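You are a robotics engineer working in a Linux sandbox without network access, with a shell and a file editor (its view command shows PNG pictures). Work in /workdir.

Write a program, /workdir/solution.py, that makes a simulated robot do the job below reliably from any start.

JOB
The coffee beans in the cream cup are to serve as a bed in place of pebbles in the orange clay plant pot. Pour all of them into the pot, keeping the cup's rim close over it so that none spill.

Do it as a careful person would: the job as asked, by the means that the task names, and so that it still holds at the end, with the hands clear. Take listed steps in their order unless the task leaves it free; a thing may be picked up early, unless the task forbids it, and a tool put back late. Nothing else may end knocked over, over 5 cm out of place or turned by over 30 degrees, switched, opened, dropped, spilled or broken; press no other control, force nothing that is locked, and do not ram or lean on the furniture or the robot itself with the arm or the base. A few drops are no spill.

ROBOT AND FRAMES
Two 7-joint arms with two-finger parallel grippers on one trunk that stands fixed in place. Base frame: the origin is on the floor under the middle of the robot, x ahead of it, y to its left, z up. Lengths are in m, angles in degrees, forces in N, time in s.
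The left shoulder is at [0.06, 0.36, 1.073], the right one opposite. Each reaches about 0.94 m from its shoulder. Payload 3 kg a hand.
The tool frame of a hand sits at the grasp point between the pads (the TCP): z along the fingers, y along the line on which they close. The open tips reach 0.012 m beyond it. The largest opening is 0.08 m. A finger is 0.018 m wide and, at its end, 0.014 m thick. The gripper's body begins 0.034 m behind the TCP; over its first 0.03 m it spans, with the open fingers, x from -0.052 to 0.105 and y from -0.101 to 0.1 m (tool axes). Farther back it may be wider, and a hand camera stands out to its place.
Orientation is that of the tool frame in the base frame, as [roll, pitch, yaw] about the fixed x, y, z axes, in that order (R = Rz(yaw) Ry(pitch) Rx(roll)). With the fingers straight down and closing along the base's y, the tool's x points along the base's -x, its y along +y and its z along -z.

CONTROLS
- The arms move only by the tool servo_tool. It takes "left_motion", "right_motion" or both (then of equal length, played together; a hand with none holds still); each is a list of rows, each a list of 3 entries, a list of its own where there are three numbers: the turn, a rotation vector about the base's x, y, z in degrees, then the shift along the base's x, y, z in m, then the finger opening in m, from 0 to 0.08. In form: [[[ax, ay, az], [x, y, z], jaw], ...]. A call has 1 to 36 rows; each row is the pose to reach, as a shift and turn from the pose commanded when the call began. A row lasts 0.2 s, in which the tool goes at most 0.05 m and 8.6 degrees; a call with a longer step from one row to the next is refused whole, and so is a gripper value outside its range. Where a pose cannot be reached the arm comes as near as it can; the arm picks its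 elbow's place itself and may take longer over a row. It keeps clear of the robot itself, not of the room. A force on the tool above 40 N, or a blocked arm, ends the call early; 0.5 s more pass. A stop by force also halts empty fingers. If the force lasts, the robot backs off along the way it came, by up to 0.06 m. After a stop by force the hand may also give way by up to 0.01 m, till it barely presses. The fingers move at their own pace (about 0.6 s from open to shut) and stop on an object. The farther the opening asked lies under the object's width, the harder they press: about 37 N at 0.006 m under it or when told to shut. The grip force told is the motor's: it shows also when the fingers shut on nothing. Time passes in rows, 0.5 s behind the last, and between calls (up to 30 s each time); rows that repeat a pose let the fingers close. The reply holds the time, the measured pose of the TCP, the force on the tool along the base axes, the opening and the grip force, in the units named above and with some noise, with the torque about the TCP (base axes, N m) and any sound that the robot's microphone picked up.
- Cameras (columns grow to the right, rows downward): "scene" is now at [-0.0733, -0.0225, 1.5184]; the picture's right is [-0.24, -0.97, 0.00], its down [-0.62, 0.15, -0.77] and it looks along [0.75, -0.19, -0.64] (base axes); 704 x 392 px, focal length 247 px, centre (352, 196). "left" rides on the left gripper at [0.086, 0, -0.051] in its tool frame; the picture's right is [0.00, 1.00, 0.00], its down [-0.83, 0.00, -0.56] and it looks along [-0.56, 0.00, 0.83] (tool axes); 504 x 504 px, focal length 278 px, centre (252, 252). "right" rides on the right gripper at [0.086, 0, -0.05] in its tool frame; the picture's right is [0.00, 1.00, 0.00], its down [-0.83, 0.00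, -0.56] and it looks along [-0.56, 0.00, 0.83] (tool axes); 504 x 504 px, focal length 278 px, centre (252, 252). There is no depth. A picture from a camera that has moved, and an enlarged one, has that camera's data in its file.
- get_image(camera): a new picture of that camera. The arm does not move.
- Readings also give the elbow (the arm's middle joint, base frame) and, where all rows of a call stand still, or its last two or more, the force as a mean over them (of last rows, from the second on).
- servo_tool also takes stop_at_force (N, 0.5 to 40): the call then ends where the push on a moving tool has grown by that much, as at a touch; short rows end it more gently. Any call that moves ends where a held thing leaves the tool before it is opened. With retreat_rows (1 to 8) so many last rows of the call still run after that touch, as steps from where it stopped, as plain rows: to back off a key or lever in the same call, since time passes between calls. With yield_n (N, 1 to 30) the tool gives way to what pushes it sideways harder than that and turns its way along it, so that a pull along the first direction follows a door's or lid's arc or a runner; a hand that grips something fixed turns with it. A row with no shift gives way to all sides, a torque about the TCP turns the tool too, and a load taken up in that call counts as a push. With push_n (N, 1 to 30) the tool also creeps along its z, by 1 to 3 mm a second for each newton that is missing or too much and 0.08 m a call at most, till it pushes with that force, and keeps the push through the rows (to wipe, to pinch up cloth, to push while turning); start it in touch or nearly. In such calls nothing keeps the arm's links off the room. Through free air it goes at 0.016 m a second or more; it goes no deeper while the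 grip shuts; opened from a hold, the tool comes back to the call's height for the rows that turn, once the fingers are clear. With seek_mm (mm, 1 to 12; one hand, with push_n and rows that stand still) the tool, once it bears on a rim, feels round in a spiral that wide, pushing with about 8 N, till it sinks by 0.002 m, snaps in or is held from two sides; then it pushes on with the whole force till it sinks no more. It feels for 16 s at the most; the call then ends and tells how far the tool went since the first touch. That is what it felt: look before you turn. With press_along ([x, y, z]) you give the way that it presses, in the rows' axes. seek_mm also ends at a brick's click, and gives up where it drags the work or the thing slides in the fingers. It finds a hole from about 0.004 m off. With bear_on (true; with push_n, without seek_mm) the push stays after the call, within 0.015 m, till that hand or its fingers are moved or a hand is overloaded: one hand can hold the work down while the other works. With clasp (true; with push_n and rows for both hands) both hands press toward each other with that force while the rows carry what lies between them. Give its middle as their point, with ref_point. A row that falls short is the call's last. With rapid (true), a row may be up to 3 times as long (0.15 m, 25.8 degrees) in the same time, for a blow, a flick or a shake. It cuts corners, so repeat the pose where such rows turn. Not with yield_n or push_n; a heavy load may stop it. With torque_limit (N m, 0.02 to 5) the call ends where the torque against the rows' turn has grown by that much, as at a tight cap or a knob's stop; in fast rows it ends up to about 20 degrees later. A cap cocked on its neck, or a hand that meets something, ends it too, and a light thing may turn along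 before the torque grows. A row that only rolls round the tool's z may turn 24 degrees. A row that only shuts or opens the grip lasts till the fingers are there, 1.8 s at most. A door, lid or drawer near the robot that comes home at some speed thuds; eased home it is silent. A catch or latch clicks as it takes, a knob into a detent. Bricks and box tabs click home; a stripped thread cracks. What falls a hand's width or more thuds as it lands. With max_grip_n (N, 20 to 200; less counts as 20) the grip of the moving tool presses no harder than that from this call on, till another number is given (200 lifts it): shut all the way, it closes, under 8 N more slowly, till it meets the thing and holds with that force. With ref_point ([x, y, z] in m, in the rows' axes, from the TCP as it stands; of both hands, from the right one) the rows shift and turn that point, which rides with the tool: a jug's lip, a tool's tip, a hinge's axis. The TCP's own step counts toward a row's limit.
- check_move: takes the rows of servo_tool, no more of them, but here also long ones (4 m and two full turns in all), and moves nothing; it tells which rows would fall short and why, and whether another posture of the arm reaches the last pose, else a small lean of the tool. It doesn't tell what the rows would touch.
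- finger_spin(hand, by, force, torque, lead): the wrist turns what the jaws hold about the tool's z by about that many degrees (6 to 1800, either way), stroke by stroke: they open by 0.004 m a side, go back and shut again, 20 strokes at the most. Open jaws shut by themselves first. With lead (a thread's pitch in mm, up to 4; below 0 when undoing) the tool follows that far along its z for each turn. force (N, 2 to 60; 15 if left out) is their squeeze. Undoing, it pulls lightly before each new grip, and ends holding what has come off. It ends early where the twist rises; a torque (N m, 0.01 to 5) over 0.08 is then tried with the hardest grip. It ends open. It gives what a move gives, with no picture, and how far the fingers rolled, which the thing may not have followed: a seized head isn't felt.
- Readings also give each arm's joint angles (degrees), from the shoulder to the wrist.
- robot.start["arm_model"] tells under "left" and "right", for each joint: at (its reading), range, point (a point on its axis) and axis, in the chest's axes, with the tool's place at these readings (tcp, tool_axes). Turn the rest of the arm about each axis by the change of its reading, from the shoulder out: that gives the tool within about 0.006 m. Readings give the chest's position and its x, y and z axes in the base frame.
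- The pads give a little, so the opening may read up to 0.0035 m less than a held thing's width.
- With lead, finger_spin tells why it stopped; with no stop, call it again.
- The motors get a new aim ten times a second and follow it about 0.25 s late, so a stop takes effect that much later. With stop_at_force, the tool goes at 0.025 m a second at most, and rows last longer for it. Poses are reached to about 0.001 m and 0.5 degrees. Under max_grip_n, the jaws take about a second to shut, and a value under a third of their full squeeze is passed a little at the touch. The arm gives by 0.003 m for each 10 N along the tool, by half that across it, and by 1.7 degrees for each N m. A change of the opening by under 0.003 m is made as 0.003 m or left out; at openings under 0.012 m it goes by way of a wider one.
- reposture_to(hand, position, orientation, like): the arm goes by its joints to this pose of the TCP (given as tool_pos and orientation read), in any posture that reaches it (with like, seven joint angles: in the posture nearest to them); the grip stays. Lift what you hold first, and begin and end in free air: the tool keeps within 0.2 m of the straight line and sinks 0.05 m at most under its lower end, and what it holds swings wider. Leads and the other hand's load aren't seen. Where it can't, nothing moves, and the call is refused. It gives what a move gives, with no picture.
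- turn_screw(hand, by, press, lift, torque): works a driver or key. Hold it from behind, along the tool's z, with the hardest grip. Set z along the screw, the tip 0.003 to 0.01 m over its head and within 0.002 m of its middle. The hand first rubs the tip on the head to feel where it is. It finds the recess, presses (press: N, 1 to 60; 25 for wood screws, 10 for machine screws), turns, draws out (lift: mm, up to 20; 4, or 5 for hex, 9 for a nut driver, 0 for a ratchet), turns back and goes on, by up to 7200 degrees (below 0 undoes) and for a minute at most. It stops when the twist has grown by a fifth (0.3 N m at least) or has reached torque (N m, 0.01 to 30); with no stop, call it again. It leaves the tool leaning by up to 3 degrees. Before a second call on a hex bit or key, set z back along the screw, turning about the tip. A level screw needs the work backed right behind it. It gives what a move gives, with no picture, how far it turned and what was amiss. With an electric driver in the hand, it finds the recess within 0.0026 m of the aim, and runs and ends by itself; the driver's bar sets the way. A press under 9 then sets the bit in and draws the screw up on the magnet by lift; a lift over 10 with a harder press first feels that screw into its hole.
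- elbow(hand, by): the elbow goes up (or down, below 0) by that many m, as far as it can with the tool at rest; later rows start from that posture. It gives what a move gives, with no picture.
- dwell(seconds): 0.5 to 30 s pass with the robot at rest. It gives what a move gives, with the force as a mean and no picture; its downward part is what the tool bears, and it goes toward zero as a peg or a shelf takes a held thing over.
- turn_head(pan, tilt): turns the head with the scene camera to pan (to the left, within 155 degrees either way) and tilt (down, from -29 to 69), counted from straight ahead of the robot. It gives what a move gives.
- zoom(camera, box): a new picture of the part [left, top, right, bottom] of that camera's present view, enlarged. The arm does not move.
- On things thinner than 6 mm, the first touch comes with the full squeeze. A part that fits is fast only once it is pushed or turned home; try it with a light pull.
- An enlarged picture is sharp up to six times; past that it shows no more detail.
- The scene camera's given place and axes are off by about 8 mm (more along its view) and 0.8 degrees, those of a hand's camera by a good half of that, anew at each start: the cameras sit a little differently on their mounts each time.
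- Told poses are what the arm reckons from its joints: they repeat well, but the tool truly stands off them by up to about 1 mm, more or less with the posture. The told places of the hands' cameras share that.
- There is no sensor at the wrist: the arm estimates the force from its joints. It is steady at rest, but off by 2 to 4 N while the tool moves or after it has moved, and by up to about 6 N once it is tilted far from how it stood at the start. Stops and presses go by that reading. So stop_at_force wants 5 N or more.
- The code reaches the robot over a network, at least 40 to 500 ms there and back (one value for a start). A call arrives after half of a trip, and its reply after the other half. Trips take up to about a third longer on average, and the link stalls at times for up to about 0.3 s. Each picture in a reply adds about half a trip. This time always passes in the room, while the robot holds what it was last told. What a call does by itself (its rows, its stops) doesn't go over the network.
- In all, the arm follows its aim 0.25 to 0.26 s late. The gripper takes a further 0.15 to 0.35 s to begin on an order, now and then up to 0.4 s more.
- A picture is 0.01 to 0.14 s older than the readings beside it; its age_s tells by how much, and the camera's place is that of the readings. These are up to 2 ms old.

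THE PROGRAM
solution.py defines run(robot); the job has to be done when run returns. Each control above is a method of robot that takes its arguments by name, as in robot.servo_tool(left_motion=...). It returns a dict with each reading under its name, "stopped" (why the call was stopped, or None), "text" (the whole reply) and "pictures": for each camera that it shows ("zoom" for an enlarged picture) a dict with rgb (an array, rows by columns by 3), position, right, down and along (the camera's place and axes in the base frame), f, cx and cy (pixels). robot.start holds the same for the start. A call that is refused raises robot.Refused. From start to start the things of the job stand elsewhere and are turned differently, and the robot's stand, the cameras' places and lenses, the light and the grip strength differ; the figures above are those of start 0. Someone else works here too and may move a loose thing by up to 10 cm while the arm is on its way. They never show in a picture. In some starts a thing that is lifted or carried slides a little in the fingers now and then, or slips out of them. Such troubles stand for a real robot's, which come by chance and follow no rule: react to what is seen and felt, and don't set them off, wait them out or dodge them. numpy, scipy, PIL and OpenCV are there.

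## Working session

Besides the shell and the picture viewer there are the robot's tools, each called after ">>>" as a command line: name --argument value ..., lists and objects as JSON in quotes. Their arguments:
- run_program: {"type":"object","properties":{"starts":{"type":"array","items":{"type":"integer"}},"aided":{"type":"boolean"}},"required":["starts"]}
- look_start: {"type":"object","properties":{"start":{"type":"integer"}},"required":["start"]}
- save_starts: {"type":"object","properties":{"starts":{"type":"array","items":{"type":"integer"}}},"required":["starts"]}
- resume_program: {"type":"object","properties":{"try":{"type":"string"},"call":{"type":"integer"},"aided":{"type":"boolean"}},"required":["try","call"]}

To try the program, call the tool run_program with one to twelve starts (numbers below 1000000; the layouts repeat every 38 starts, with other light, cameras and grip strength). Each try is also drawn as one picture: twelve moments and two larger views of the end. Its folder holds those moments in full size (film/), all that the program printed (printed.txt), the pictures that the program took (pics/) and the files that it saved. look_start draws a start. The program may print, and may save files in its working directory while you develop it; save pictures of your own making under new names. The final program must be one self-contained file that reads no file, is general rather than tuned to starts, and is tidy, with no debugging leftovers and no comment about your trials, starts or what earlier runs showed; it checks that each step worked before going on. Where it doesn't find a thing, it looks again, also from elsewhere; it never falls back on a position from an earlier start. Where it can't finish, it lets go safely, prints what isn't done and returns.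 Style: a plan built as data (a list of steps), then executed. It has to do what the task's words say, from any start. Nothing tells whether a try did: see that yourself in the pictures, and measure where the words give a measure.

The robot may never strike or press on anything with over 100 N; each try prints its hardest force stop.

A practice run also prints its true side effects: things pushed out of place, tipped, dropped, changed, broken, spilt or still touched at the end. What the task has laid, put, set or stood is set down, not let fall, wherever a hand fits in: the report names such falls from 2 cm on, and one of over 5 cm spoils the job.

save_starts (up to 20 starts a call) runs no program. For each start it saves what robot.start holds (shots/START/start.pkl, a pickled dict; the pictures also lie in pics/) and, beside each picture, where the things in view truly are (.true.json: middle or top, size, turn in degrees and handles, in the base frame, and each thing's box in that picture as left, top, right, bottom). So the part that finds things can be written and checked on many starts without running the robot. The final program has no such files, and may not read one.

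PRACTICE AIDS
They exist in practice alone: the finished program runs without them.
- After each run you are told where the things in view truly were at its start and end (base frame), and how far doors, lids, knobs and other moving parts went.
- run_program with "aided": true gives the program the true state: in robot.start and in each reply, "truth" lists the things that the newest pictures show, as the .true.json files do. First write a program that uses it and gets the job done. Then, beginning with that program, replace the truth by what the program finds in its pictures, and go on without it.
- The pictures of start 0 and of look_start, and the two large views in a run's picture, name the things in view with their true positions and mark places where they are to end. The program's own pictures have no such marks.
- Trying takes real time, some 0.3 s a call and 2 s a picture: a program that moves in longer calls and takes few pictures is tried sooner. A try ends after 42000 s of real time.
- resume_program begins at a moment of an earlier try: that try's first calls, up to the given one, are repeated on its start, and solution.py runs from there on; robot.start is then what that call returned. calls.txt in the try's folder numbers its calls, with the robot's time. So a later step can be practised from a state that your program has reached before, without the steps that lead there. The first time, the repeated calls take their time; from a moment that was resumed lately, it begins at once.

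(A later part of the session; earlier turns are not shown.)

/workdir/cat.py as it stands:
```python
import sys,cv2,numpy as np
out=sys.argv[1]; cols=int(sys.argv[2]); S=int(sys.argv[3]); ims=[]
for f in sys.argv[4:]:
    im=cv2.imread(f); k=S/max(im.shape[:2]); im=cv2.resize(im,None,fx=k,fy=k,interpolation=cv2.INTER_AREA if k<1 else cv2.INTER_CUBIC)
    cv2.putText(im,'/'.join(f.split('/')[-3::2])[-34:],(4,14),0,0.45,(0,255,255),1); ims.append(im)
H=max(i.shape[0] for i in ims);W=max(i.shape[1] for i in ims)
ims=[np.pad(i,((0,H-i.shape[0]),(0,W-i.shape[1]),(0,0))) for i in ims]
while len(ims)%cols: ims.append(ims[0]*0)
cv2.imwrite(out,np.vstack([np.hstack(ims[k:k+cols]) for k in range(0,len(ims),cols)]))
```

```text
truly, at the start (base frame, m): coffee bean cup middle [0.611, -0.03, 1.0], turned -155.0 degrees; clay pot middle [0.822, -0.018, 1.004], turned -107.0 degrees; brads drawer middle [0.724, 0.363, 1.37], slid to 0.0 (shut 0.0, open 0.11); white anchors drawer middle [0.724, 0.363, 1.428], slid to 0.0 (shut 0.0, open 0.11); lags drawer middle [0.665, 0.422, 1.37], slid to 0.0 (shut 0.0, open 0.11); o-rings drawer middle [0.724, 0.363, 1.312], slid to 0.0 (shut 0.0, open 0.11); red wire nuts drawer middle [0.665, 0.422, 1.428], slid to 0.0 (shut 0.0, open 0.11); spacers drawer middle [0.665, 0.422, 1.312], slid to 0.0 (shut 0.0, open 0.11); cotters drawer middle [0.784, 0.303, 1.37], slid to 0.0 (shut 0.0, open 0.11); lock nuts drawer middle [0.665, 0.422, 1.486], slid to 0.0 (shut 0.0, open 0.11); yellow wire nuts drawer middle [0.784, 0.303, 1.312], slid to 0.0 (shut 0.0, open 0.11); grommets drawer middle [0.724, 0.363, 1.254], slid to -0.0 (shut 0.0, open 0.11); green anchors drawer middle [0.665, 0.422, 1.254], slid to 0.0 (shut 0.0, open 0.11); clips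 drawer middle [0.784, 0.303, 1.254], slid to 0.0 (shut 0.0, open 0.11); wing nuts drawer middle [0.724, 0.363, 1.196], slid to 0.0 (shut 0.0, open 0.11); cabinet green can middle [0.517, 0.288, 1.022], turned -64.0 degrees
truly, at the end (base frame, m): coffee bean cup middle [0.612, -0.03, 1.0], turned -154.0 degrees; clay pot middle [0.822, -0.018, 1.004], turned -107.0 degrees; red wire nuts drawer middle [0.665, 0.422, 1.428], slid to 0.0 (shut 0.0, open 0.11); lock nuts drawer middle [0.665, 0.422, 1.486], slid to 0.0 (shut 0.0, open 0.11); lags drawer middle [0.665, 0.422, 1.37], slid to 0.0 (shut 0.0, open 0.11); spacers drawer middle [0.665, 0.422, 1.312], slid to 0.0 (shut 0.0, open 0.11); first aid cabinet door middle [0.289, 0.712, 1.48], turned to 0.0 degrees (shut 0.0, open 105.0); green anchors drawer middle [0.665, 0.422, 1.254], slid to 0.0 (shut 0.0, open 0.11); white anchors drawer middle [0.724, 0.363, 1.428], slid to 0.0 (shut 0.0, open 0.11); shims drawer middle [0.724, 0.363, 1.486], slid to 0.0 (shut 0.0, open 0.11); brads drawer middle [0.724, 0.363, 1.37], slid to 0.0 (shut 0.0, open 0.11); o-rings drawer middle [0.724, 0.363, 1.312], slid to 0.0 (shut 0.0, open 0.11); plugs drawer middle [0.665, 0.422, 1.196], slid to 0.0 (shut 0.0, open 0.11); grommets drawer middle [0.724, 0.363, 1.254], slid to -0.0 (shut 0.0, open 0.11); grey wire nuts drawer middle [0.665, 0.422, 1.138], slid to -0.0 (shut 0.0, open 0.11); eyes drawer middle [0.784, 0.303, 1.428], slid to 0.0 (shut 0.0, open 0.11)
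truly, parts that move: brads drawer slides from 0 (shut) to 110 (open) mm: 0 at the start, 0 to 0 on the way, 0 at the end; white anchors drawer slides from 0 (shut) to 110 (open) mm: 0 at the start, 0 to 0 on the way, 0 at the end; lags drawer slides from 0 (shut) to 110 (open) mm: 0 at the start, 0 to 0 on the way, 0 at the end; o-rings drawer slides from 0 (shut) to 110 (open) mm: 0 at the start, 0 to 0 on the way, 0 at the end; red wire nuts drawer slides from 0 (shut) to 110 (open) mm: 0 at the start, 0 to 0 on the way, 0 at the end; spacers drawer slides from 0 (shut) to 110 (open) mm: 0 at the start, 0 to 0 on the way, 0 at the end; cotters drawer slides from 0 (shut) to 110 (open) mm: 0 at the start, 0 to 0 on the way, 0 at the end; lock nuts drawer slides from 0 (shut) to 110 (open) mm: 0 at the start, 0 to 0 on the way, 0 at the end
Done: the cup is emptied into the pot and stands in its place.

start 204: the program ran to its end; ended at 109 s after 52 calls; force stops 0; side effects: none; picture: runs/013_start204/film.png
truly, at the start (base frame, m): coffee bean cup middle [0.851, -0.015, 1.0], turned -172.0 degrees; clay pot middle [0.581, 0.184, 1.004], turned 33.0 degrees; lags drawer middle [0.665, 0.493, 1.37], slid to 0.0 (shut 0.0, open 0.11); brads drawer middle [0.724, 0.433, 1.37], slid to 0.0 (shut 0.0, open 0.11); spacers drawer middle [0.665, 0.493, 1.312], slid to 0.0 (shut 0.0, open 0.11); o-rings drawer middle [0.724, 0.433, 1.312], slid to 0.0 (shut 0.0, open 0.11); cotters drawer middle [0.784, 0.374, 1.37], slid to 0.0 (shut 0.0, open 0.11); green anchors drawer middle [0.665, 0.493, 1.254], slid to 0.0 (shut 0.0, open 0.11); grommets drawer middle [0.724, 0.433, 1.254], slid to -0.0 (shut 0.0, open 0.11); yellow wire nuts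 drawer middle [0.784, 0.374, 1.312], slid to 0.0 (shut 0.0, open 0.11); clips drawer middle [0.784, 0.374, 1.254], slid to 0.0 (shut 0.0, open 0.11); plugs drawer middle [0.665, 0.493, 1.196], slid to 0.0 (shut 0.0, open 0.11); wing nuts drawer middle [0.724, 0.433, 1.196], slid to 0.0 (shut 0.0, open 0.11); wall anchor middle [0.686, 0.516, 1.247], turned -42.0 degrees; rivets drawer middle [0.843, 0.314, 1.37], slid to 0.0 (shut 0.0, open 0.11); catches drawer middle [0.843, 0.314, 1.312], slid to 0.0 (shut 0.0, open 0.11)
truly, at the end (base frame, m): coffee bean cup middle [0.848, -0.015, 1.0], turned -176.0 degrees; clay pot middle [0.581, 0.184, 1.004], turned 33.0 degrees; red wire nuts drawer middle [0.665, 0.493, 1.428], slid to 0.0 (shut 0.0, open 0.11); lock nuts drawer middle [0.665, 0.493, 1.486], slid to 0.0 (shut 0.0, open 0.11); lags drawer middle [0.665, 0.493, 1.37], slid to 0.0 (shut 0.0, open 0.11); spacers drawer middle [0.665, 0.493, 1.312], slid to 0.0 (shut 0.0, open 0.11); white anchors drawer middle [0.724, 0.433, 1.428], slid to 0.0 (shut 0.0, open 0.11); wall anchor middle [0.662, 0.488, 1.247], turned -46.0 degrees; green anchors drawer middle [0.665, 0.493, 1.254], slid to 0.0 (shut 0.0, open 0.11); shims drawer middle [0.724, 0.433, 1.486], slid to 0.0 (shut 0.0, open 0.11); brads drawer middle [0.724, 0.433, 1.37], slid to 0.0 (shut 0.0, open 0.11); o-rings drawer middle [0.724, 0.433, 1.312], slid to 0.0 (shut 0.0, open 0.11); plugs drawer middle [0.665, 0.493, 1.196], slid to 0.0 (shut 0.0, open 0.11); first aid cabinet door middle [0.289, 0.783, 1.48], turned to 0.0 degrees (shut 0.0, open 105.0); grommets drawer middle [0.724, 0.433, 1.254], slid to -0.0 (shut 0.0, open 0.11); eyes drawer middle [0.784, 0.374, 1.428], slid to 0.0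 (shut 0.0, open 0.11)
truly, parts that move: lags drawer slides from 0 (shut) to 110 (open) mm: 0 at the start, 0 to 0 on the way, 0 at the end; brads drawer slides from 0 (shut) to 110 (open) mm: 0 at the start, 0 to 0 on the way, 0 at the end; spacers drawer slides from 0 (shut) to 110 (open) mm: 0 at the start, 0 to 0 on the way, 0 at the end; o-rings drawer slides from 0 (shut) to 110 (open) mm: 0 at the start, 0 to 0 on the way, 0 at the end; cotters drawer slides from 0 (shut) to 110 (open) mm: 0 at the start, 0 to 0 on the way, 0 at the end; green anchors drawer slides from 0 (shut) to 110 (open) mm: 0 at the start, 0 to 0 on the way, 0 at the end; grommets drawer slides from 0 (shut) to 110 (open) mm: -0 at the start, -0 to -0 on the way, -0 at the end; yellow wire nuts drawer slides from 0 (shut) to 110 (open) mm: 0 at the start, 0 to 0 on the way, 0 at the end
Done: the cup is emptied into the pot and stands in its place.

start 205: the program ran to its end; ended at 217 s after 101 calls; force stops 0; side effects: none; picture: runs/013_start205/film.png
truly, at the start (base frame, m): coffee bean cup middle [0.76, -0.084, 1.0], turned 83.0 degrees; clay pot middle [0.571, 0.2, 1.004], turned 45.0 degrees; spacers drawer middle [0.665, 0.422, 1.312], slid to 0.0 (shut 0.0, open 0.11); green anchors drawer middle [0.665, 0.422, 1.254], slid to 0.0 (shut 0.0, open 0.11); o-rings drawer middle [0.724, 0.363, 1.312], slid to 0.0 (shut 0.0, open 0.11); grommets drawer middle [0.724, 0.363, 1.254], slid to -0.0 (shut 0.0, open 0.11); plugs drawer middle [0.665, 0.422, 1.196], slid to 0.0 (shut 0.0, open 0.11); wing nuts drawer middle [0.724, 0.363, 1.196], slid to 0.0 (shut 0.0, open 0.11); wire nut middle [0.66, 0.419, 1.139], turned -49.0 degrees; grey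 wire nuts drawer middle [0.665, 0.422, 1.138], slid to -0.0 (shut 0.0, open 0.11); clips drawer middle [0.784, 0.303, 1.254], slid to 0.0 (shut 0.0, open 0.11); eyes drawer middle [0.784, 0.303, 1.428], slid to 0.0 (shut 0.0, open 0.11); toggles drawer middle [0.724, 0.363, 1.138], slid to 0.0 (shut 0.0, open 0.11); bumpers drawer middle [0.784, 0.303, 1.196], slid to -0.0 (shut 0.0, open 0.11); cabinet green can middle [0.607, 0.378, 1.022], turned -64.0 degrees; large nuts drawer middle [0.784, 0.303, 1.138], slid to 0.0 (shut 0.0, open 0.11)
truly, at the end (base frame, m): coffee bean cup middle [0.759, -0.083, 1.0], turned 89.0 degrees; clay pot middle [0.571, 0.2, 1.004], turned 45.0 degrees; red wire nuts drawer middle [0.665, 0.422, 1.428], slid to 0.0 (shut 0.0, open 0.11); lock nuts drawer middle [0.665, 0.422, 1.486], slid to 0.0 (shut 0.0, open 0.11); lags drawer middle [0.665, 0.422, 1.37], slid to 0.0 (shut 0.0, open 0.11); spacers drawer middle [0.665, 0.422, 1.312], slid to 0.0 (shut 0.0, open 0.11); first aid cabinet door middle [0.289, 0.712, 1.48], turned to 0.0 degrees (shut 0.0, open 105.0); green anchors drawer middle [0.665, 0.422, 1.254], slid to 0.0 (shut 0.0, open 0.11); white anchors drawer middle [0.724, 0.363, 1.428], slid to 0.0 (shut 0.0, open 0.11); shims drawer middle [0.724, 0.363, 1.486], slid to 0.0 (shut 0.0, open 0.11); brads drawer middle [0.724, 0.363, 1.37], slid to 0.0 (shut 0.0, open 0.11); o-rings drawer middle [0.724, 0.363, 1.312], slid to 0.0 (shut 0.0, open 0.11); plugs drawer middle [0.665, 0.422, 1.196], slid to 0.0 (shut 0.0, open 0.11); grommets drawer middle [0.724, 0.363, 1.254], slid to -0.0 (shut 0.0, open 0.11); grey wire nuts drawer middle [0.665, 0.422, 1.138], slid to -0.0 (shut 0.0, open 0.11); eyes drawer middle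 [0.784, 0.303, 1.428], slid to 0.0 (shut 0.0, open 0.11)
truly, parts that move: spacers drawer slides from 0 (shut) to 110 (open) mm: 0 at the start, 0 to 0 on the way, 0 at the end; green anchors drawer slides from 0 (shut) to 110 (open) mm: 0 at the start, 0 to 0 on the way, 0 at the end; o-rings drawer slides from 0 (shut) to 110 (open) mm: 0 at the start, 0 to 0 on the way, 0 at the end; grommets drawer slides from 0 (shut) to 110 (open) mm: -0 at the start, -0 to -0 on the way, -0 at the end; plugs drawer slides from 0 (shut) to 110 (open) mm: 0 at the start, 0 to 0 on the way, 0 at the end; wing nuts drawer slides from 0 (shut) to 110 (open) mm: 0 at the start, 0 to 0 on the way, 0 at the end; grey wire nuts drawer slides from 0 (shut) to 110 (open) mm: -0 at the start, -0 to -0 on the way, -0 at the end; clips drawer slides from 0 (shut) to 110 (open) mm: 0 at the start, 0 to 0 on the way, 0 at the end
Could not lift the cup: stopped in row 9 (right hand): the held thing left the tool; the commanded pose is now the measured one.
Could not lift the cup: stopped in row 7 (right hand): the held thing left the tool; the commanded pose is now the measured one.
The cup fell with beans in it; some may lie on the chest.
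Done: the cup is emptied into the pot and stands in its place.

start 206: the program ran to its end; ended at 128 s after 52 calls; force stops 0; side effects: none; picture: runs/013_start206/film.png
truly, at the start (base frame, m): coffee bean cup middle [0.757, -0.052, 1.0], turned 175.0 degrees; clay pot middle [0.844, 0.153, 1.004], turned -135.0 degrees; spacers drawer middle [0.7, 0.457, 1.312], slid to 0.0 (shut 0.0, open 0.11); red wire nuts drawer middle [0.7, 0.457, 1.428], slid to 0.0 (shut 0.0, open 0.11); green anchors drawer middle [0.7, 0.457, 1.254], slid to 0.0 (shut 0.0, open 0.11); o-rings drawer middle [0.76, 0.398, 1.312], slid to 0.0 (shut 0.0, open 0.11); grommets drawer middle [0.76, 0.398, 1.254], slid to -0.0 (shut 0.0, open 0.11); plugs drawer middle [0.7, 0.457, 1.196], slid to 0.0 (shut 0.0, open 0.11); cabinet green can middle [0.57, 0.404, 1.022], turned -64.0 degrees; wing nuts drawer middle [0.76, 0.398, 1.196], slid to 0.0 (shut 0.0, open 0.11); clips drawer middle [0.819, 0.338, 1.254], slid to 0.0 (shut 0.0, open 0.11); grey wire nuts drawer middle [0.7, 0.457, 1.138], slid to -0.0 (shut 0.0, open 0.11); wood putty tub middle [0.658, 0.313, 0.997], turned -38.0 degrees; toggles drawer middle [0.76, 0.398, 1.138], slid to 0.0 (shut 0.0, open 0.11); bumpers drawer middle [0.819, 0.338, 1.196], slid to -0.0 (shut 0.0, open 0.11)
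truly, at the end (base frame, m): coffee bean cup middle [0.756, -0.053, 1.0], turned 175.0 degrees; clay pot middle [0.844, 0.153, 1.004], turned -135.0 degrees; red wire nuts drawer middle [0.7, 0.457, 1.428], slid to 0.0 (shut 0.0, open 0.11); lock nuts drawer middle [0.7, 0.457, 1.486], slid to 0.0 (shut 0.0, open 0.11); lags drawer middle [0.7, 0.457, 1.37], slid to 0.0 (shut 0.0, open 0.11); first aid cabinet door middle [0.324, 0.748, 1.48], turned to 0.0 degrees (shut 0.0, open 105.0); spacers drawer middle [0.7, 0.457, 1.312], slid to 0.0 (shut 0.0, open 0.11); green anchors drawer middle [0.7, 0.457, 1.254], slid to 0.0 (shut 0.0, open 0.11); white anchors drawer middle [0.76, 0.398, 1.428], slid to 0.0 (shut 0.0, open 0.11); shims drawer middle [0.76, 0.398, 1.486], slid to 0.0 (shut 0.0, open 0.11); brads drawer middle [0.76, 0.398, 1.37], slid to 0.0 (shut 0.0, open 0.11); o-rings drawer middle [0.76, 0.398, 1.312], slid to 0.0 (shut 0.0, open 0.11); plugs drawer middle [0.7, 0.457, 1.196], slid to 0.0 (shut 0.0, open 0.11)
truly, parts that move: spacers drawer slides from 0 (shut) to 110 (open) mm: 0 at the start, 0 to 0 on the way, 0 at the end; red wire nuts drawer slides from 0 (shut) to 110 (open) mm: 0 at the start, 0 to 0 on the way, 0 at the end; green anchors drawer slides from 0 (shut) to 110 (open) mm: 0 at the start, 0 to 0 on the way, 0 at the end; o-rings drawer slides from 0 (shut) to 110 (open) mm: 0 at the start, 0 to 0 on the way, 0 at the end; grommets drawer slides from 0 (shut) to 110 (open) mm: -0 at the start, -0 to -0 on the way, -0 at the end; plugs drawer slides from 0 (shut) to 110 (open) mm: 0 at the start, 0 to 0 on the way, 0 at the end; wing nuts drawer slides from 0 (shut) to 110 (open) mm: 0 at the start, 0 to 0 on the way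, 0 at the end; clips drawer slides from 0 (shut) to 110 (open) mm: 0 at the start, 0 to 0 on the way, 0 at the end
Done: the cup is emptied into the pot and stands in its place.

start 207: the program ran to its end; ended at 119 s after 52 calls; force stops 0; side effects: none; picture: runs/013_start207/film.png
truly, at the start (base frame, m): coffee bean cup middle [0.835, -0.1, 1.0], turned -170.0 degrees; clay pot middle [0.902, 0.021, 1.004], turned -52.0 degrees; brads drawer middle [0.76, 0.398, 1.37], slid to 0.0 (shut 0.0, open 0.11); lags drawer middle [0.7, 0.457, 1.37], slid to 0.0 (shut 0.0, open 0.11); o-rings drawer middle [0.76, 0.398, 1.312], slid to 0.0 (shut 0.0, open 0.11); white anchors drawer middle [0.76, 0.398, 1.428], slid to 0.0 (shut 0.0, open 0.11); spacers drawer middle [0.7, 0.457, 1.312], slid to 0.0 (shut 0.0, open 0.11); red wire nuts drawer middle [0.7, 0.457, 1.428], slid to 0.0 (shut 0.0, open 0.11); grommets drawer middle [0.76, 0.398, 1.254], slid to -0.0 (shut 0.0, open 0.11); shims drawer middle [0.76, 0.398, 1.486], slid to 0.0 (shut 0.0, open 0.11); yellow wire nuts drawer middle [0.819, 0.338, 1.312], slid to 0.0 (shut 0.0, open 0.11); green anchors drawer middle [0.7, 0.457, 1.254], slid to 0.0 (shut 0.0, open 0.11); clips drawer middle [0.819, 0.338, 1.254], slid to 0.0 (shut 0.0, open 0.11); blue anchors drawer middle [0.819, 0.338, 1.486], slid to 0.0 (shut 0.0, open 0.11); wing nuts drawer middle [0.76, 0.398, 1.196], slid to 0.0 (shut 0.0, open 0.11); plugs drawer middle [0.7, 0.457, 1.196], slid to 0.0 (shut 0.0, open 0.11)
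truly, at the end (base frame, m): coffee bean cup middle [0.835, -0.1, 1.0], turned -169.0 degrees; clay pot middle [0.902, 0.021, 1.004], turned -52.0 degrees; red wire nuts drawer middle [0.7, 0.457, 1.428], slid to 0.0 (shut 0.0, open 0.11); lock nuts drawer middle [0.7, 0.457, 1.486], slid to 0.0 (shut 0.0, open 0.11); lags drawer middle [0.7, 0.457, 1.37], slid to 0.0 (shut 0.0, open 0.11); first aid cabinet door middle [0.324, 0.748, 1.48], turned to 0.0 degrees (shut 0.0, open 105.0); spacers drawer middle [0.7, 0.457, 1.312], slid to 0.0 (shut 0.0, open 0.11); green anchors drawer middle [0.7, 0.457, 1.254], slid to 0.0 (shut 0.0, open 0.11); white anchors drawer middle [0.76, 0.398, 1.428], slid to 0.0 (shut 0.0, open 0.11); shims drawer middle [0.76, 0.398, 1.486], slid to 0.0 (shut 0.0, open 0.11); brads drawer middle [0.76, 0.398, 1.37], slid to 0.0 (shut 0.0, open 0.11); o-rings drawer middle [0.76, 0.398, 1.312], slid to 0.0 (shut 0.0, open 0.11); plugs drawer middle [0.7, 0.457, 1.196], slid to 0.0 (shut 0.0, open 0.11)
truly, parts that move: brads drawer slides from 0 (shut) to 110 (open) mm: 0 at the start, 0 to 0 on the way, 0 at the end; lags drawer slides from 0 (shut) to 110 (open) mm: 0 at the start, 0 to 0 on the way, 0 at the end; o-rings drawer slides from 0 (shut) to 110 (open) mm: 0 at the start, 0 to 0 on the way, 0 at the end; white anchors drawer slides from 0 (shut) to 110 (open) mm: 0 at the start, 0 to 0 on the way, 0 at the end; spacers drawer slides from 0 (shut) to 110 (open) mm: 0 at the start, 0 to 0 on the way, 0 at the end; red wire nuts drawer slides from 0 (shut) to 110 (open) mm: 0 at the start, 0 to 0 on the way, 0 at the end; grommets drawer slides from 0 (shut) to 110 (open) mm: -0 at the start, -0 to -0 on the way, -0 at the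 end; shims drawer slides from 0 (shut) to 110 (open) mm: 0 at the start, 0 to 0 on the way, 0 at the end
Done: the cup is emptied into the pot and stands in its place.

start 208: the program ran to its end; ended at 97 s after 52 calls; force stops 0; side effects: none; picture: runs/013_start208/film.png
truly, at the start (base frame, m): coffee bean cup middle [0.909, -0.014, 1.0], turned 68.0 degrees; clay pot middle [0.723, 0.118, 1.004], turned -143.0 degrees; lags drawer middle [0.7, 0.457, 1.37], slid to 0.0 (shut 0.0, open 0.11); spacers drawer middle [0.7, 0.457, 1.312], slid to 0.0 (shut 0.0, open 0.11); brads drawer middle [0.76, 0.398, 1.37], slid to 0.0 (shut 0.0, open 0.11); wall anchor middle [0.697, 0.453, 1.247], turned -46.0 degrees; o-rings drawer middle [0.76, 0.398, 1.312], slid to 0.0 (shut 0.0, open 0.11); green anchors drawer middle [0.7, 0.457, 1.254], slid to 0.0 (shut 0.0, open 0.11); grommets drawer middle [0.76, 0.398, 1.254], slid to -0.0 (shut 0.0, open 0.11); shims drawer middle [0.76, 0.398, 1.486], slid to 0.0 (shut 0.0, open 0.11); wood plug middle [0.683, 0.448, 1.189], turned -43.0 degrees; plugs drawer middle [0.7, 0.457, 1.196], slid to 0.0 (shut 0.0, open 0.11); cotters drawer middle [0.819, 0.339, 1.37], slid to 0.0 (shut 0.0, open 0.11); yellow wire nuts drawer middle [0.819, 0.339, 1.312], slid to 0.0 (shut 0.0, open 0.11); eyes drawer middle [0.819, 0.339, 1.428], slid to 0.0 (shut 0.0, open 0.11); wing nuts drawer middle [0.76, 0.398, 1.196], slid to 0.0 (shut 0.0, open 0.11)
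truly, at the end (base frame, m): coffee bean cup middle [0.909, -0.015, 1.0], turned 73.0 degrees; clay pot middle [0.723, 0.118, 1.004], turned -143.0 degrees; red wire nuts drawer middle [0.7, 0.457, 1.428], slid to 0.0 (shut 0.0, open 0.11); lock nuts drawer middle [0.7, 0.457, 1.486], slid to 0.0 (shut 0.0, open 0.11); lags drawer middle [0.7, 0.457, 1.37], slid to 0.0 (shut 0.0, open 0.11); first aid cabinet door middle [0.324, 0.748, 1.48], turned to 0.0 degrees (shut 0.0, open 105.0); spacers drawer middle [0.7, 0.457, 1.312], slid to 0.0 (shut 0.0, open 0.11); green anchors drawer middle [0.7, 0.457, 1.254], slid to 0.0 (shut 0.0, open 0.11); white anchors drawer middle [0.76, 0.398, 1.428], slid to 0.0 (shut 0.0, open 0.11); shims drawer middle [0.76, 0.398, 1.486], slid to 0.0 (shut 0.0, open 0.11); brads drawer middle [0.76, 0.398, 1.37], slid to 0.0 (shut 0.0, open 0.11); o-rings drawer middle [0.76, 0.398, 1.312], slid to 0.0 (shut 0.0, open 0.11); plugs drawer middle [0.7, 0.457, 1.196], slid to 0.0 (shut 0.0, open 0.11)
truly, parts that move: lags drawer slides from 0 (shut) to 110 (open) mm: 0 at the start, 0 to 0 on the way, 0 at the end; spacers drawer slides from 0 (shut) to 110 (open) mm: 0 at the start, 0 to 0 on the way, 0 at the end; brads drawer slides from 0 (shut) to 110 (open) mm: 0 at the start, 0 to 0 on the way, 0 at the end; o-rings drawer slides from 0 (shut) to 110 (open) mm: 0 at the start, 0 to 0 on the way, 0 at the end; green anchors drawer slides from 0 (shut) to 110 (open) mm: 0 at the start, 0 to 0 on the way, 0 at the end; grommets drawer slides from 0 (shut) to 110 (open) mm: -0 at the start, -0 to -0 on the way, -0 at the end; shims drawer slides from 0 (shut) to 110 (open) mm: 0 at the start, 0 to 0 on the way, 0 at the end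; plugs drawer slides from 0 (shut) to 110 (open) mm: 0 at the start, 0 to 0 on the way, 0 at the end
Done: the cup is emptied into the pot and stands in its place.

start 209: the program ran to its end; ended at 168 s after 82 calls; force stops 0; side effects: none; picture: runs/013_start209/film.png
truly, at the start (base frame, m): coffee bean cup middle [0.646, -0.057, 1.0], turned 68.0 degrees; clay pot middle [0.783, 0.031, 1.004], turned 102.0 degrees; brads drawer middle [0.689, 0.398, 1.37], slid to 0.0 (shut 0.0, open 0.11); white anchors drawer middle [0.689, 0.398, 1.428], slid to 0.0 (shut 0.0, open 0.11); lags drawer middle [0.63, 0.457, 1.37], slid to 0.0 (shut 0.0, open 0.11); o-rings drawer middle [0.689, 0.398, 1.312], slid to 0.0 (shut 0.0, open 0.11); cotters drawer middle [0.748, 0.338, 1.37], slid to 0.0 (shut 0.0, open 0.11); spacers drawer middle [0.63, 0.457, 1.312], slid to 0.0 (shut 0.0, open 0.11); yellow wire nuts drawer middle [0.748, 0.338, 1.312], slid to 0.0 (shut 0.0, open 0.11); grommets drawer middle [0.689, 0.398, 1.254], slid to -0.0 (shut 0.0, open 0.11); green anchors drawer middle [0.63, 0.457, 1.254], slid to 0.0 (shut 0.0, open 0.11); clips drawer middle [0.748, 0.338, 1.254], slid to 0.0 (shut 0.0, open 0.11); rivets drawer middle [0.808, 0.279, 1.37], slid to 0.0 (shut 0.0, open 0.11)
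truly, at the end (base frame, m): coffee bean cup middle [0.646, -0.057, 1.0], turned 72.0 degrees; clay pot middle [0.783, 0.031, 1.004], turned 102.0 degrees; red wire nuts drawer middle [0.63, 0.457, 1.428], slid to 0.0 (shut 0.0, open 0.11); lock nuts drawer middle [0.63, 0.457, 1.486], slid to 0.0 (shut 0.0, open 0.11); lags drawer middle [0.63, 0.457, 1.37], slid to 0.0 (shut 0.0, open 0.11); spacers drawer middle [0.63, 0.457, 1.312], slid to 0.0 (shut 0.0, open 0.11); white anchors drawer middle [0.689, 0.398, 1.428], slid to 0.0 (shut 0.0, open 0.11); green anchors drawer middle [0.63, 0.457, 1.254], slid to 0.0 (shut 0.0, open 0.11); shims drawer middle [0.689, 0.398, 1.486], slid to 0.0 (shut 0.0, open 0.11); brads drawer middle [0.689, 0.398, 1.37], slid to 0.0 (shut 0.0, open 0.11); o-rings drawer middle [0.689, 0.398, 1.312], slid to 0.0 (shut 0.0, open 0.11); plugs drawer middle [0.63, 0.457, 1.196], slid to 0.0 (shut 0.0, open 0.11); grommets drawer middle [0.689, 0.398, 1.254], slid to -0.0 (shut 0.0, open 0.11); first aid cabinet door middle [0.253, 0.748, 1.48], turned to 0.0 degrees (shut 0.0, open 105.0); eyes drawer middle [0.748, 0.338, 1.428], slid to 0.0 (shut 0.0, open 0.11); blue anchors drawer middle [0.748, 0.338, 1.486], slid to 0.0 (shut 0.0, open 0.11)
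truly, parts that move: brads drawer slides from 0 (shut) to 110 (open) mm: 0 at the start, 0 to 0 on the way, 0 at the end; white anchors drawer slides from 0 (shut) to 110 (open) mm: 0 at the start, 0 to 0 on the way, 0 at the end; lags drawer slides from 0 (shut) to 110 (open) mm: 0 at the start, 0 to 0 on the way, 0 at the end; o-rings drawer slides from 0 (shut) to 110 (open) mm: 0 at the start, 0 to 0 on the way, 0 at the end; cotters drawer slides from 0 (shut) to 110 (open) mm: 0 at the start, 0 to 0 on the way, 0 at the end; spacers drawer slides from 0 (shut) to 110 (open) mm: 0 at the start, 0 to 0 on the way, 0 at the end; yellow wire nuts drawer slides from 0 (shut) to 110 (open) mm: 0 at the start, 0 to 0 on the way, 0 at the end; grommets drawer slides from 0 (shut) to 110 (open) mm: -0 at the start, -0 to -0 on the way, -0 at the end
Could not lift the cup: the cup has slid in the fingers.
Done: the cup is emptied into the pot and stands in its place.

start 210: the program ran to its end; ended at 94 s after 52 calls; force stops 0; side effects: none; picture: runs/013_start210/film.png
truly, at the start (base frame, m): coffee bean cup middle [0.8, 0.05, 1.0], turned -104.0 degrees; clay pot middle [0.591, 0.154, 1.004], turned 52.0 degrees; spacers drawer middle [0.665, 0.422, 1.312], slid to 0.0 (shut 0.0, open 0.11); green anchors drawer middle [0.665, 0.422, 1.254], slid to 0.0 (shut 0.0, open 0.11); wood plug middle [0.648, 0.413, 1.189], turned -43.0 degrees; o-rings drawer middle [0.724, 0.362, 1.312], slid to 0.0 (shut 0.0, open 0.11); grommets drawer middle [0.724, 0.362, 1.254], slid to -0.0 (shut 0.0, open 0.11); plugs drawer middle [0.665, 0.422, 1.196], slid to 0.0 (shut 0.0, open 0.11); wire nut middle [0.633, 0.394, 1.139], turned -53.0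 degrees; white anchors drawer middle [0.724, 0.362, 1.428], slid to 0.0 (shut 0.0, open 0.11); wing nuts drawer middle [0.724, 0.362, 1.196], slid to 0.0 (shut 0.0, open 0.11); grey wire nuts drawer middle [0.665, 0.422, 1.138], slid to -0.0 (shut 0.0, open 0.11); yellow wire nuts drawer middle [0.784, 0.303, 1.312], slid to 0.0 (shut 0.0, open 0.11); cotters drawer middle [0.784, 0.303, 1.37], slid to 0.0 (shut 0.0, open 0.11); clips drawer middle [0.784, 0.303, 1.254], slid to 0.0 (shut 0.0, open 0.11); toggles drawer middle [0.724, 0.362, 1.138], slid to 0.0 (shut 0.0, open 0.11)
truly, at the end (base frame, m): coffee bean cup middle [0.8, 0.05, 1.0], turned -104.0 degrees; clay pot middle [0.591, 0.154, 1.004], turned 52.0 degrees; red wire nuts drawer middle [0.665, 0.422, 1.428], slid to 0.0 (shut 0.0, open 0.11); lock nuts drawer middle [0.665, 0.422, 1.486], slid to 0.0 (shut 0.0, open 0.11); lags drawer middle [0.665, 0.422, 1.37], slid to 0.0 (shut 0.0, open 0.11); spacers drawer middle [0.665, 0.422, 1.312], slid to 0.0 (shut 0.0, open 0.11); first aid cabinet door middle [0.289, 0.712, 1.48], turned to 0.0 degrees (shut 0.0, open 105.0); green anchors drawer middle [0.665, 0.422, 1.254], slid to 0.0 (shut 0.0, open 0.11); white anchors drawer middle [0.724, 0.362, 1.428], slid to 0.0 (shut 0.0, open 0.11); shims drawer middle [0.724, 0.362, 1.486], slid to 0.0 (shut 0.0, open 0.11); brads drawer middle [0.724, 0.362, 1.37], slid to 0.0 (shut 0.0, open 0.11); o-rings drawer middle [0.724, 0.362, 1.312], slid to 0.0 (shut 0.0, open 0.11); plugs drawer middle [0.665, 0.422, 1.196], slid to 0.0 (shut 0.0, open 0.11); grommets drawer middle [0.724, 0.362, 1.254], slid to -0.0 (shut 0.0, open 0.11); grey wire nuts drawer middle [0.665, 0.422, 1.138], slid to -0.0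 (shut 0.0, open 0.11); eyes drawer middle [0.784, 0.303, 1.428], slid to 0.0 (shut 0.0, open 0.11)
truly, parts that move: spacers drawer slides from 0 (shut) to 110 (open) mm: 0 at the start, 0 to 0 on the way, 0 at the end; green anchors drawer slides from 0 (shut) to 110 (open) mm: 0 at the start, 0 to 0 on the way, 0 at the end; o-rings drawer slides from 0 (shut) to 110 (open) mm: 0 at the start, 0 to 0 on the way, 0 at the end; grommets drawer slides from 0 (shut) to 110 (open) mm: -0 at the start, -0 to -0 on the way, -0 at the end; plugs drawer slides from 0 (shut) to 110 (open) mm: 0 at the start, 0 to 0 on the way, 0 at the end; white anchors drawer slides from 0 (shut) to 110 (open) mm: 0 at the start, 0 to 0 on the way, 0 at the end; wing nuts drawer slides from 0 (shut) to 110 (open) mm: 0 at the start, 0 to 0 on the way, 0 at the end; grey wire nuts drawer slides from 0 (shut) to 110 (open) mm: -0 at the start, -0 to -0 on the way, -0 at the end
Done: the cup is emptied into the pot and stands in its place.

start 211: the program ran to its end; ended at 115 s after 54 calls; force stops 0; side effects: none; picture: runs/013_start211/film.png
truly, at the start (base frame, m): coffee bean cup middle [0.877, 0.051, 1.0], turned -130.0 degrees; clay pot middle [0.578, 0.008, 1.004], turned 140.0 degrees; red wire nuts drawer middle [0.665, 0.422, 1.428], slid to 0.0 (shut 0.0, open 0.11); lags drawer middle [0.665, 0.422, 1.37], slid to 0.0 (shut 0.0, open 0.11); brads drawer middle [0.724, 0.362, 1.37], slid to 0.0 (shut 0.0, open 0.11); spacers drawer middle [0.665, 0.422, 1.312], slid to 0.0 (shut 0.0, open 0.11); o-rings drawer middle [0.724, 0.362, 1.312], slid to 0.0 (shut 0.0, open 0.11); wall anchor middle [0.662, 0.417, 1.247], turned -46.0 degrees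; green anchors drawer middle [0.665, 0.422, 1.254], slid to 0.0 (shut 0.0, open 0.11); cotters drawer middle [0.784, 0.303, 1.37], slid to 0.0 (shut 0.0, open 0.11); grommets drawer middle [0.724, 0.362, 1.254], slid to -0.0 (shut 0.0, open 0.11); yellow wire nuts drawer middle [0.784, 0.303, 1.312], slid to 0.0 (shut 0.0, open 0.11); wood plug middle [0.648, 0.413, 1.189], turned -43.0 degrees; grommet middle [0.733, 0.368, 1.245], turned -49.0 degrees; plugs drawer middle [0.665, 0.422, 1.196], slid to 0.0 (shut 0.0, open 0.11); clips drawer middle [0.784, 0.303, 1.254], slid to 0.0 (shut 0.0, open 0.11)
truly, at the end (base frame, m): coffee bean cup middle [0.877, 0.052, 1.0], turned -129.0 degrees; clay pot middle [0.578, 0.008, 1.004], turned 140.0 degrees; red wire nuts drawer middle [0.665, 0.422, 1.428], slid to 0.0 (shut 0.0, open 0.11); lock nuts drawer middle [0.665, 0.422, 1.486], slid to 0.0 (shut 0.0, open 0.11); lags drawer middle [0.665, 0.422, 1.37], slid to 0.0 (shut 0.0, open 0.11); spacers drawer middle [0.665, 0.422, 1.312], slid to 0.0 (shut 0.0, open 0.11); first aid cabinet door middle [0.289, 0.712, 1.48], turned to 0.0 degrees (shut 0.0, open 105.0); green anchors drawer middle [0.665, 0.422, 1.254], slid to 0.0 (shut 0.0, open 0.11); white anchors drawer middle [0.724, 0.362, 1.428], slid to 0.0 (shut 0.0, open 0.11); shims drawer middle [0.724, 0.362, 1.486], slid to 0.0 (shut 0.0, open 0.11); brads drawer middle [0.724, 0.362, 1.37], slid to 0.0 (shut 0.0, open 0.11); o-rings drawer middle [0.724, 0.362, 1.312], slid to 0.0 (shut 0.0, open 0.11); plugs drawer middle [0.665, 0.422, 1.196], slid to 0.0 (shut 0.0, open 0.11); grommets drawer middle [0.724, 0.362, 1.254], slid to -0.0 (shut 0.0, open 0.11); grey wire nuts drawer middle [0.665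, 0.422, 1.138], slid to -0.0 (shut 0.0, open 0.11); eyes drawer middle [0.784, 0.303, 1.428], slid to 0.0 (shut 0.0, open 0.11)
truly, parts that move: red wire nuts drawer slides from 0 (shut) to 110 (open) mm: 0 at the start, 0 to 0 on the way, 0 at the end; lags drawer slides from 0 (shut) to 110 (open) mm: 0 at the start, 0 to 0 on the way, 0 at the end; brads drawer slides from 0 (shut) to 110 (open) mm: 0 at the start, 0 to 0 on the way, 0 at the end; spacers drawer slides from 0 (shut) to 110 (open) mm: 0 at the start, 0 to 0 on the way, 0 at the end; o-rings drawer slides from 0 (shut) to 110 (open) mm: 0 at the start, 0 to 0 on the way, 0 at the end; green anchors drawer slides from 0 (shut) to 110 (open) mm: 0 at the start, 0 to 0 on the way, 0 at the end; cotters drawer slides from 0 (shut) to 110 (open) mm: 0 at the start, 0 to 0 on the way, 0 at the end; grommets drawer slides from 0 (shut) to 110 (open) mm: -0 at the start, -0 to -0 on the way, -0 at the end
Done: the cup is emptied into the pot and stands in its place.
```

```bash
cd /workdir && cat > endv.py <<'E'
import sys,glob,cv2,numpy as np
rows=[]
for d in sys.argv[2:]:
    fs=sorted(glob.glob(d+'/pics/*.png'));cam=fs[-1].split('_')[-1];hs=[f for f in fs if f.endswith(cam)];ims=[]
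    for k in (-5,-4,-1):
        im=cv2.imread(hs[k]);im=cv2.resize(im,(330,330),interpolation=cv2.INTER_AREA);im=(255*(im/255.)**0.62).astype('u1')
        cv2.putText(im,d.split('start')[-1]+' '+hs[k].split('/')[-1][:-4],(3,13),0,.45,(0,255,255),1);ims.append(im)
    rows.append(np.hstack(ims))
while len(rows)%2:rows.append(rows[0]*0)
cv2.imwrite(sys.argv[1],np.vstack([np.hstack(rows[k:k+2]) for k in range(0,len(rows),2)]))
E
timeout 100 python endv.py v/a.png runs/013_start20[0-5]; timeout 100 python endv.py v/b.png runs/013_start20[6-9] runs/013_start21*; ls runs/013_start205/film; for s in 200 209; do grep -n "" runs/013_start$s/calls.txt | sed -n '18,36p' | cut -d: -f2- | tr '\n' ';'; echo; ls runs/013_start$s/pics/*.png | xargs -n1 basename | sed -n '14,26p' | tr '\n' ' '; echo; done
```

```text
00_0s.png
01_11s.png
02_38s.png
03_49s.png
04_60s.png
05_90s.png
06_101s.png
07_128s.png
08_145s.png
09_169s.png
10_201s.png
11_217s.png
18 30.3 s get_image;19 32.0 s servo_tool;20 32.2 s get_image;21 34.8 s servo_tool;22 36.9 s servo_tool;23 37.1 s get_image;24 38.4 s servo_tool;25 38.5 s get_image;26 40.4 s dwell;27 40.8 s get_image;28 41.2 s get_image;29 42.6 s servo_tool;30 44.7 s servo_tool;31 47.1 s servo_tool;32 47.2 s get_image;33 49.3 s servo_tool;34 51.4 s servo_tool;35 54.0 s reposture_to;36 55.8 s reposture_to;
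023_right.png 027_right.png 029_right.png 032_right.png 033_right.png 038_right.png 045_zoom.png 046_left.png 047_right.png 052_right.png 056_zoom.png 057_left.png 058_right.png 
18 36.6 s servo_tool;19 37.0 s get_image;20 39.8 s servo_tool;21 42.1 s servo_tool;22 42.5 s get_image;23 45.2 s servo_tool;24 45.6 s get_image;25 47.7 s dwell;26 48.1 s get_image;27 48.8 s get_image;28 50.2 s servo_tool;29 52.5 s servo_tool;30 55.0 s servo_tool;31 55.3 s get_image;32 57.8 s servo_tool;33 60.1 s servo_tool;34 63.0 s reposture_to;35 64.4 s turn_head;36 64.8 s zoom;
023_right.png 028_right.png 030_right.png 033_right.png 034_right.png 039_right.png 045_zoom.png 046_left.png 048_right.png 053_right.png 057_zoom.png 058_left.png 059_right.png 
```

View /workdir/v/a.png

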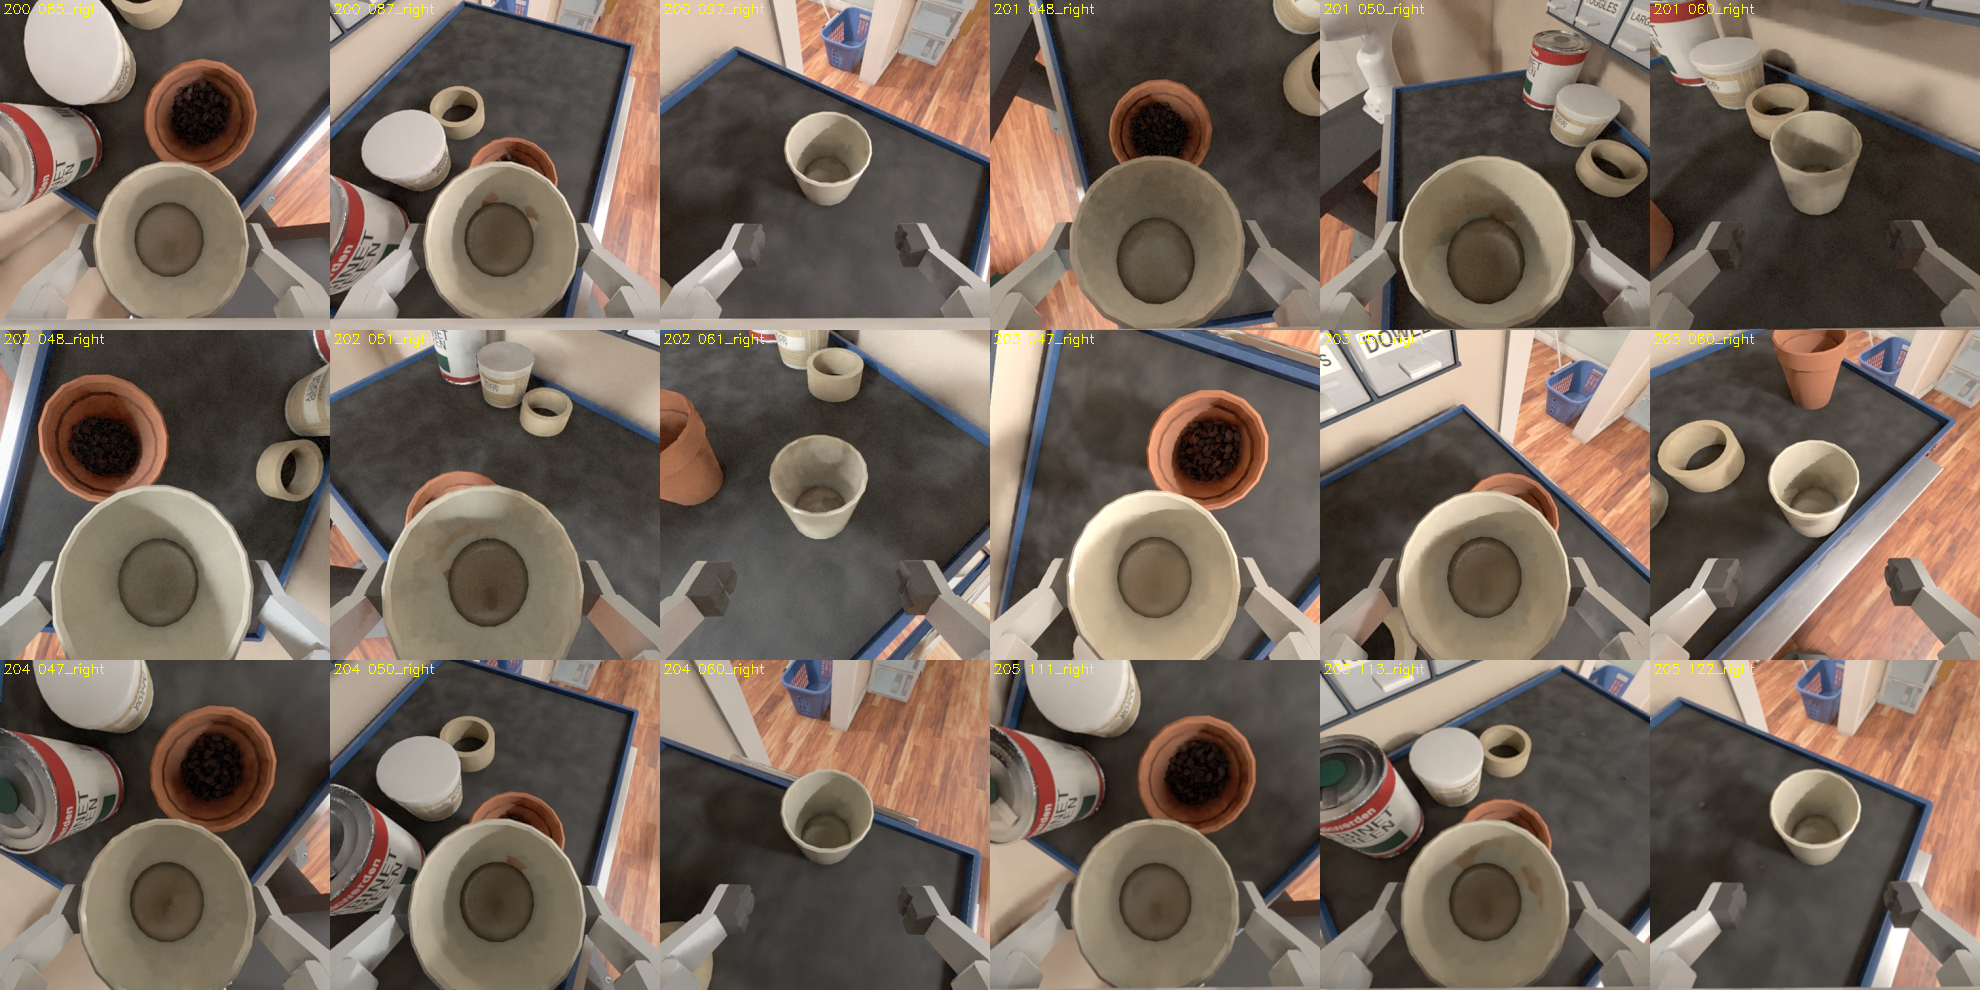

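View /workdir/v/b.png

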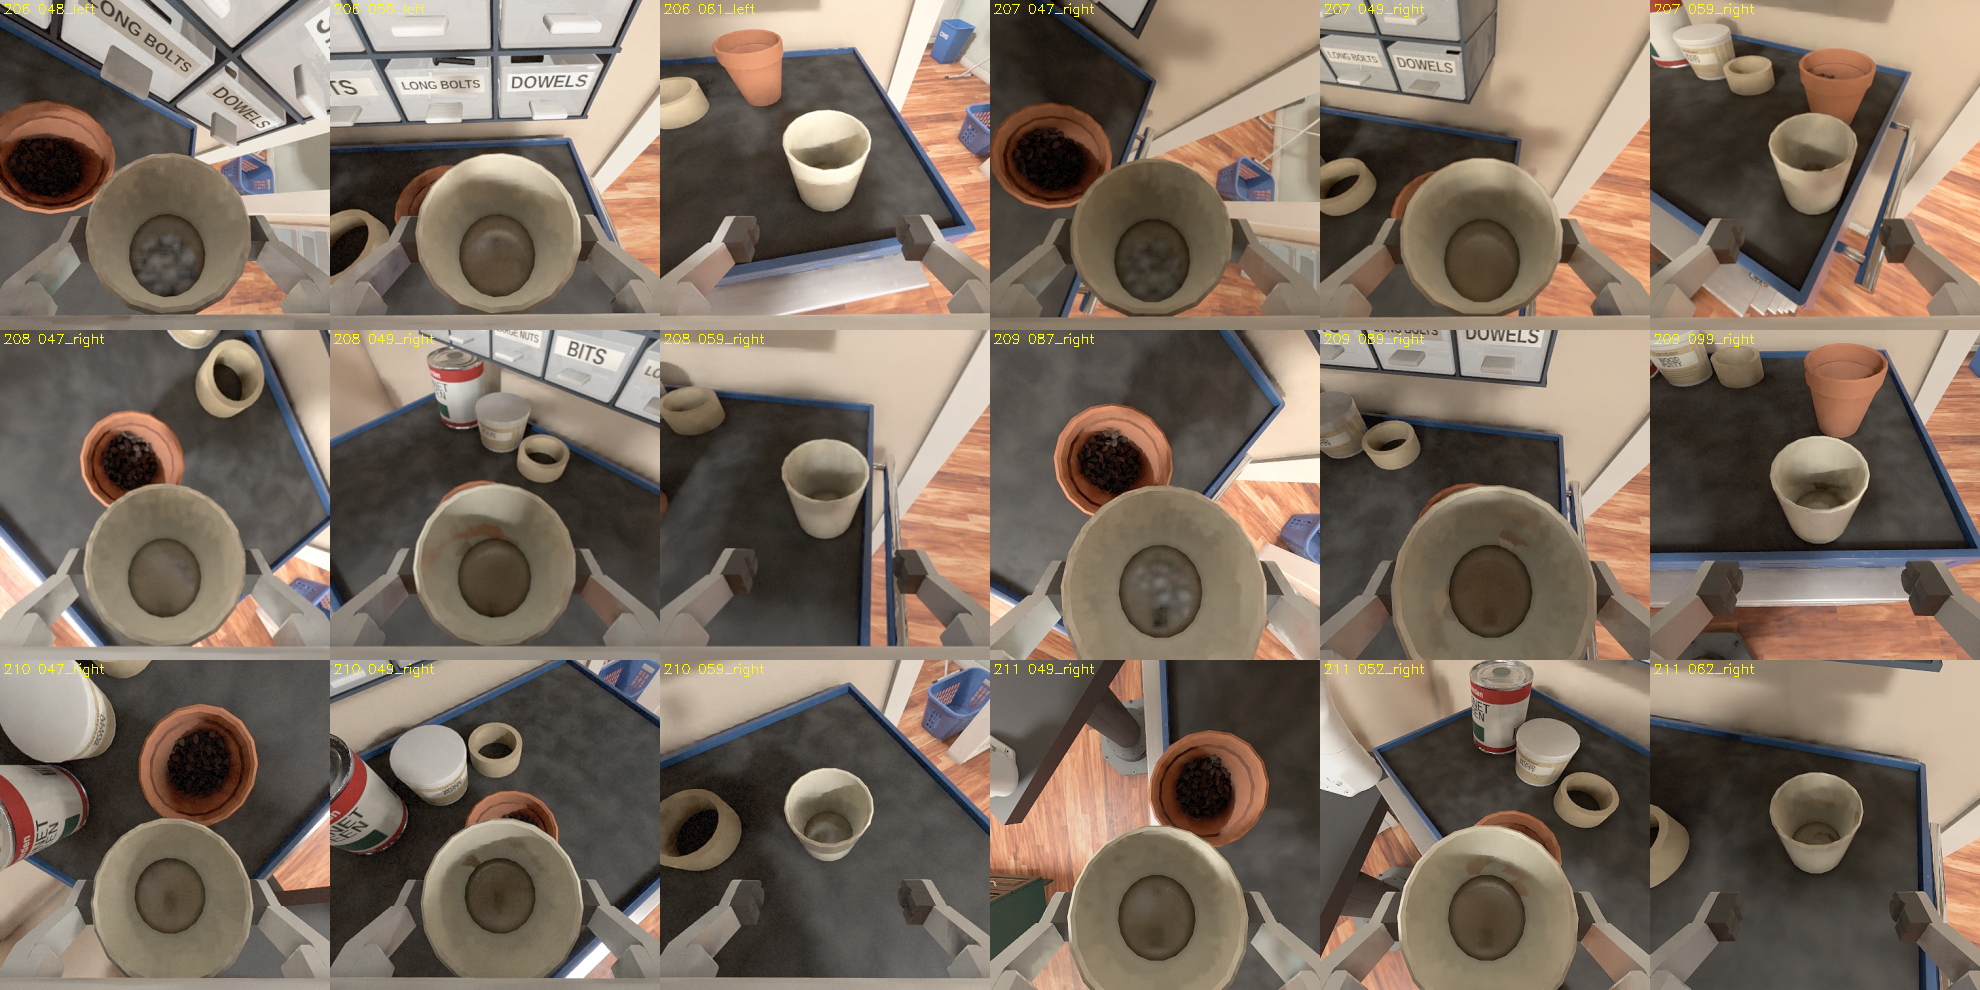

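```bash
cd /workdir && ls runs/013_start205/pics/*.png | xargs -n1 basename | tr '\n' ' '; P=runs/013_start205/pics; A=$(ls $P/*right.png); timeout 60 python cat.py v/a.png 4 480 $(ls $P/*right.png | sed -n '12p;20p;30p') $P/122_right.png runs/013_start200/pics/02{7,9}_right.png runs/013_start209/pics/0{28,30}_right.png; python - <<'E'
import cv2
im=cv2.imread('/workdir/v/a.png');cv2.imwrite('/workdir/v/a.png',(255*(im/255.)**0.6).astype('u1'))
E
```

```text
000_left.png 000_right.png 000_scene.png 004_left.png 005_right.png 007_zoom.png 008_left.png 009_right.png 014_right.png 018_zoom.png 019_left.png 020_right.png 021_right.png 024_right.png 028_right.png 030_right.png 041_zoom.png 042_left.png 043_right.png 047_right.png 051_zoom.png 052_left.png 053_right.png 054_right.png 057_right.png 061_right.png 063_right.png 072_zoom.png 073_left.png 074_right.png 079_right.png 082_zoom.png 083_left.png 084_right.png 086_right.png 088_right.png 092_right.png 094_right.png 096_right.png 099_right.png 101_right.png 103_right.png 111_right.png 113_right.png 115_right.png 118_right.png 122_right.png 
```

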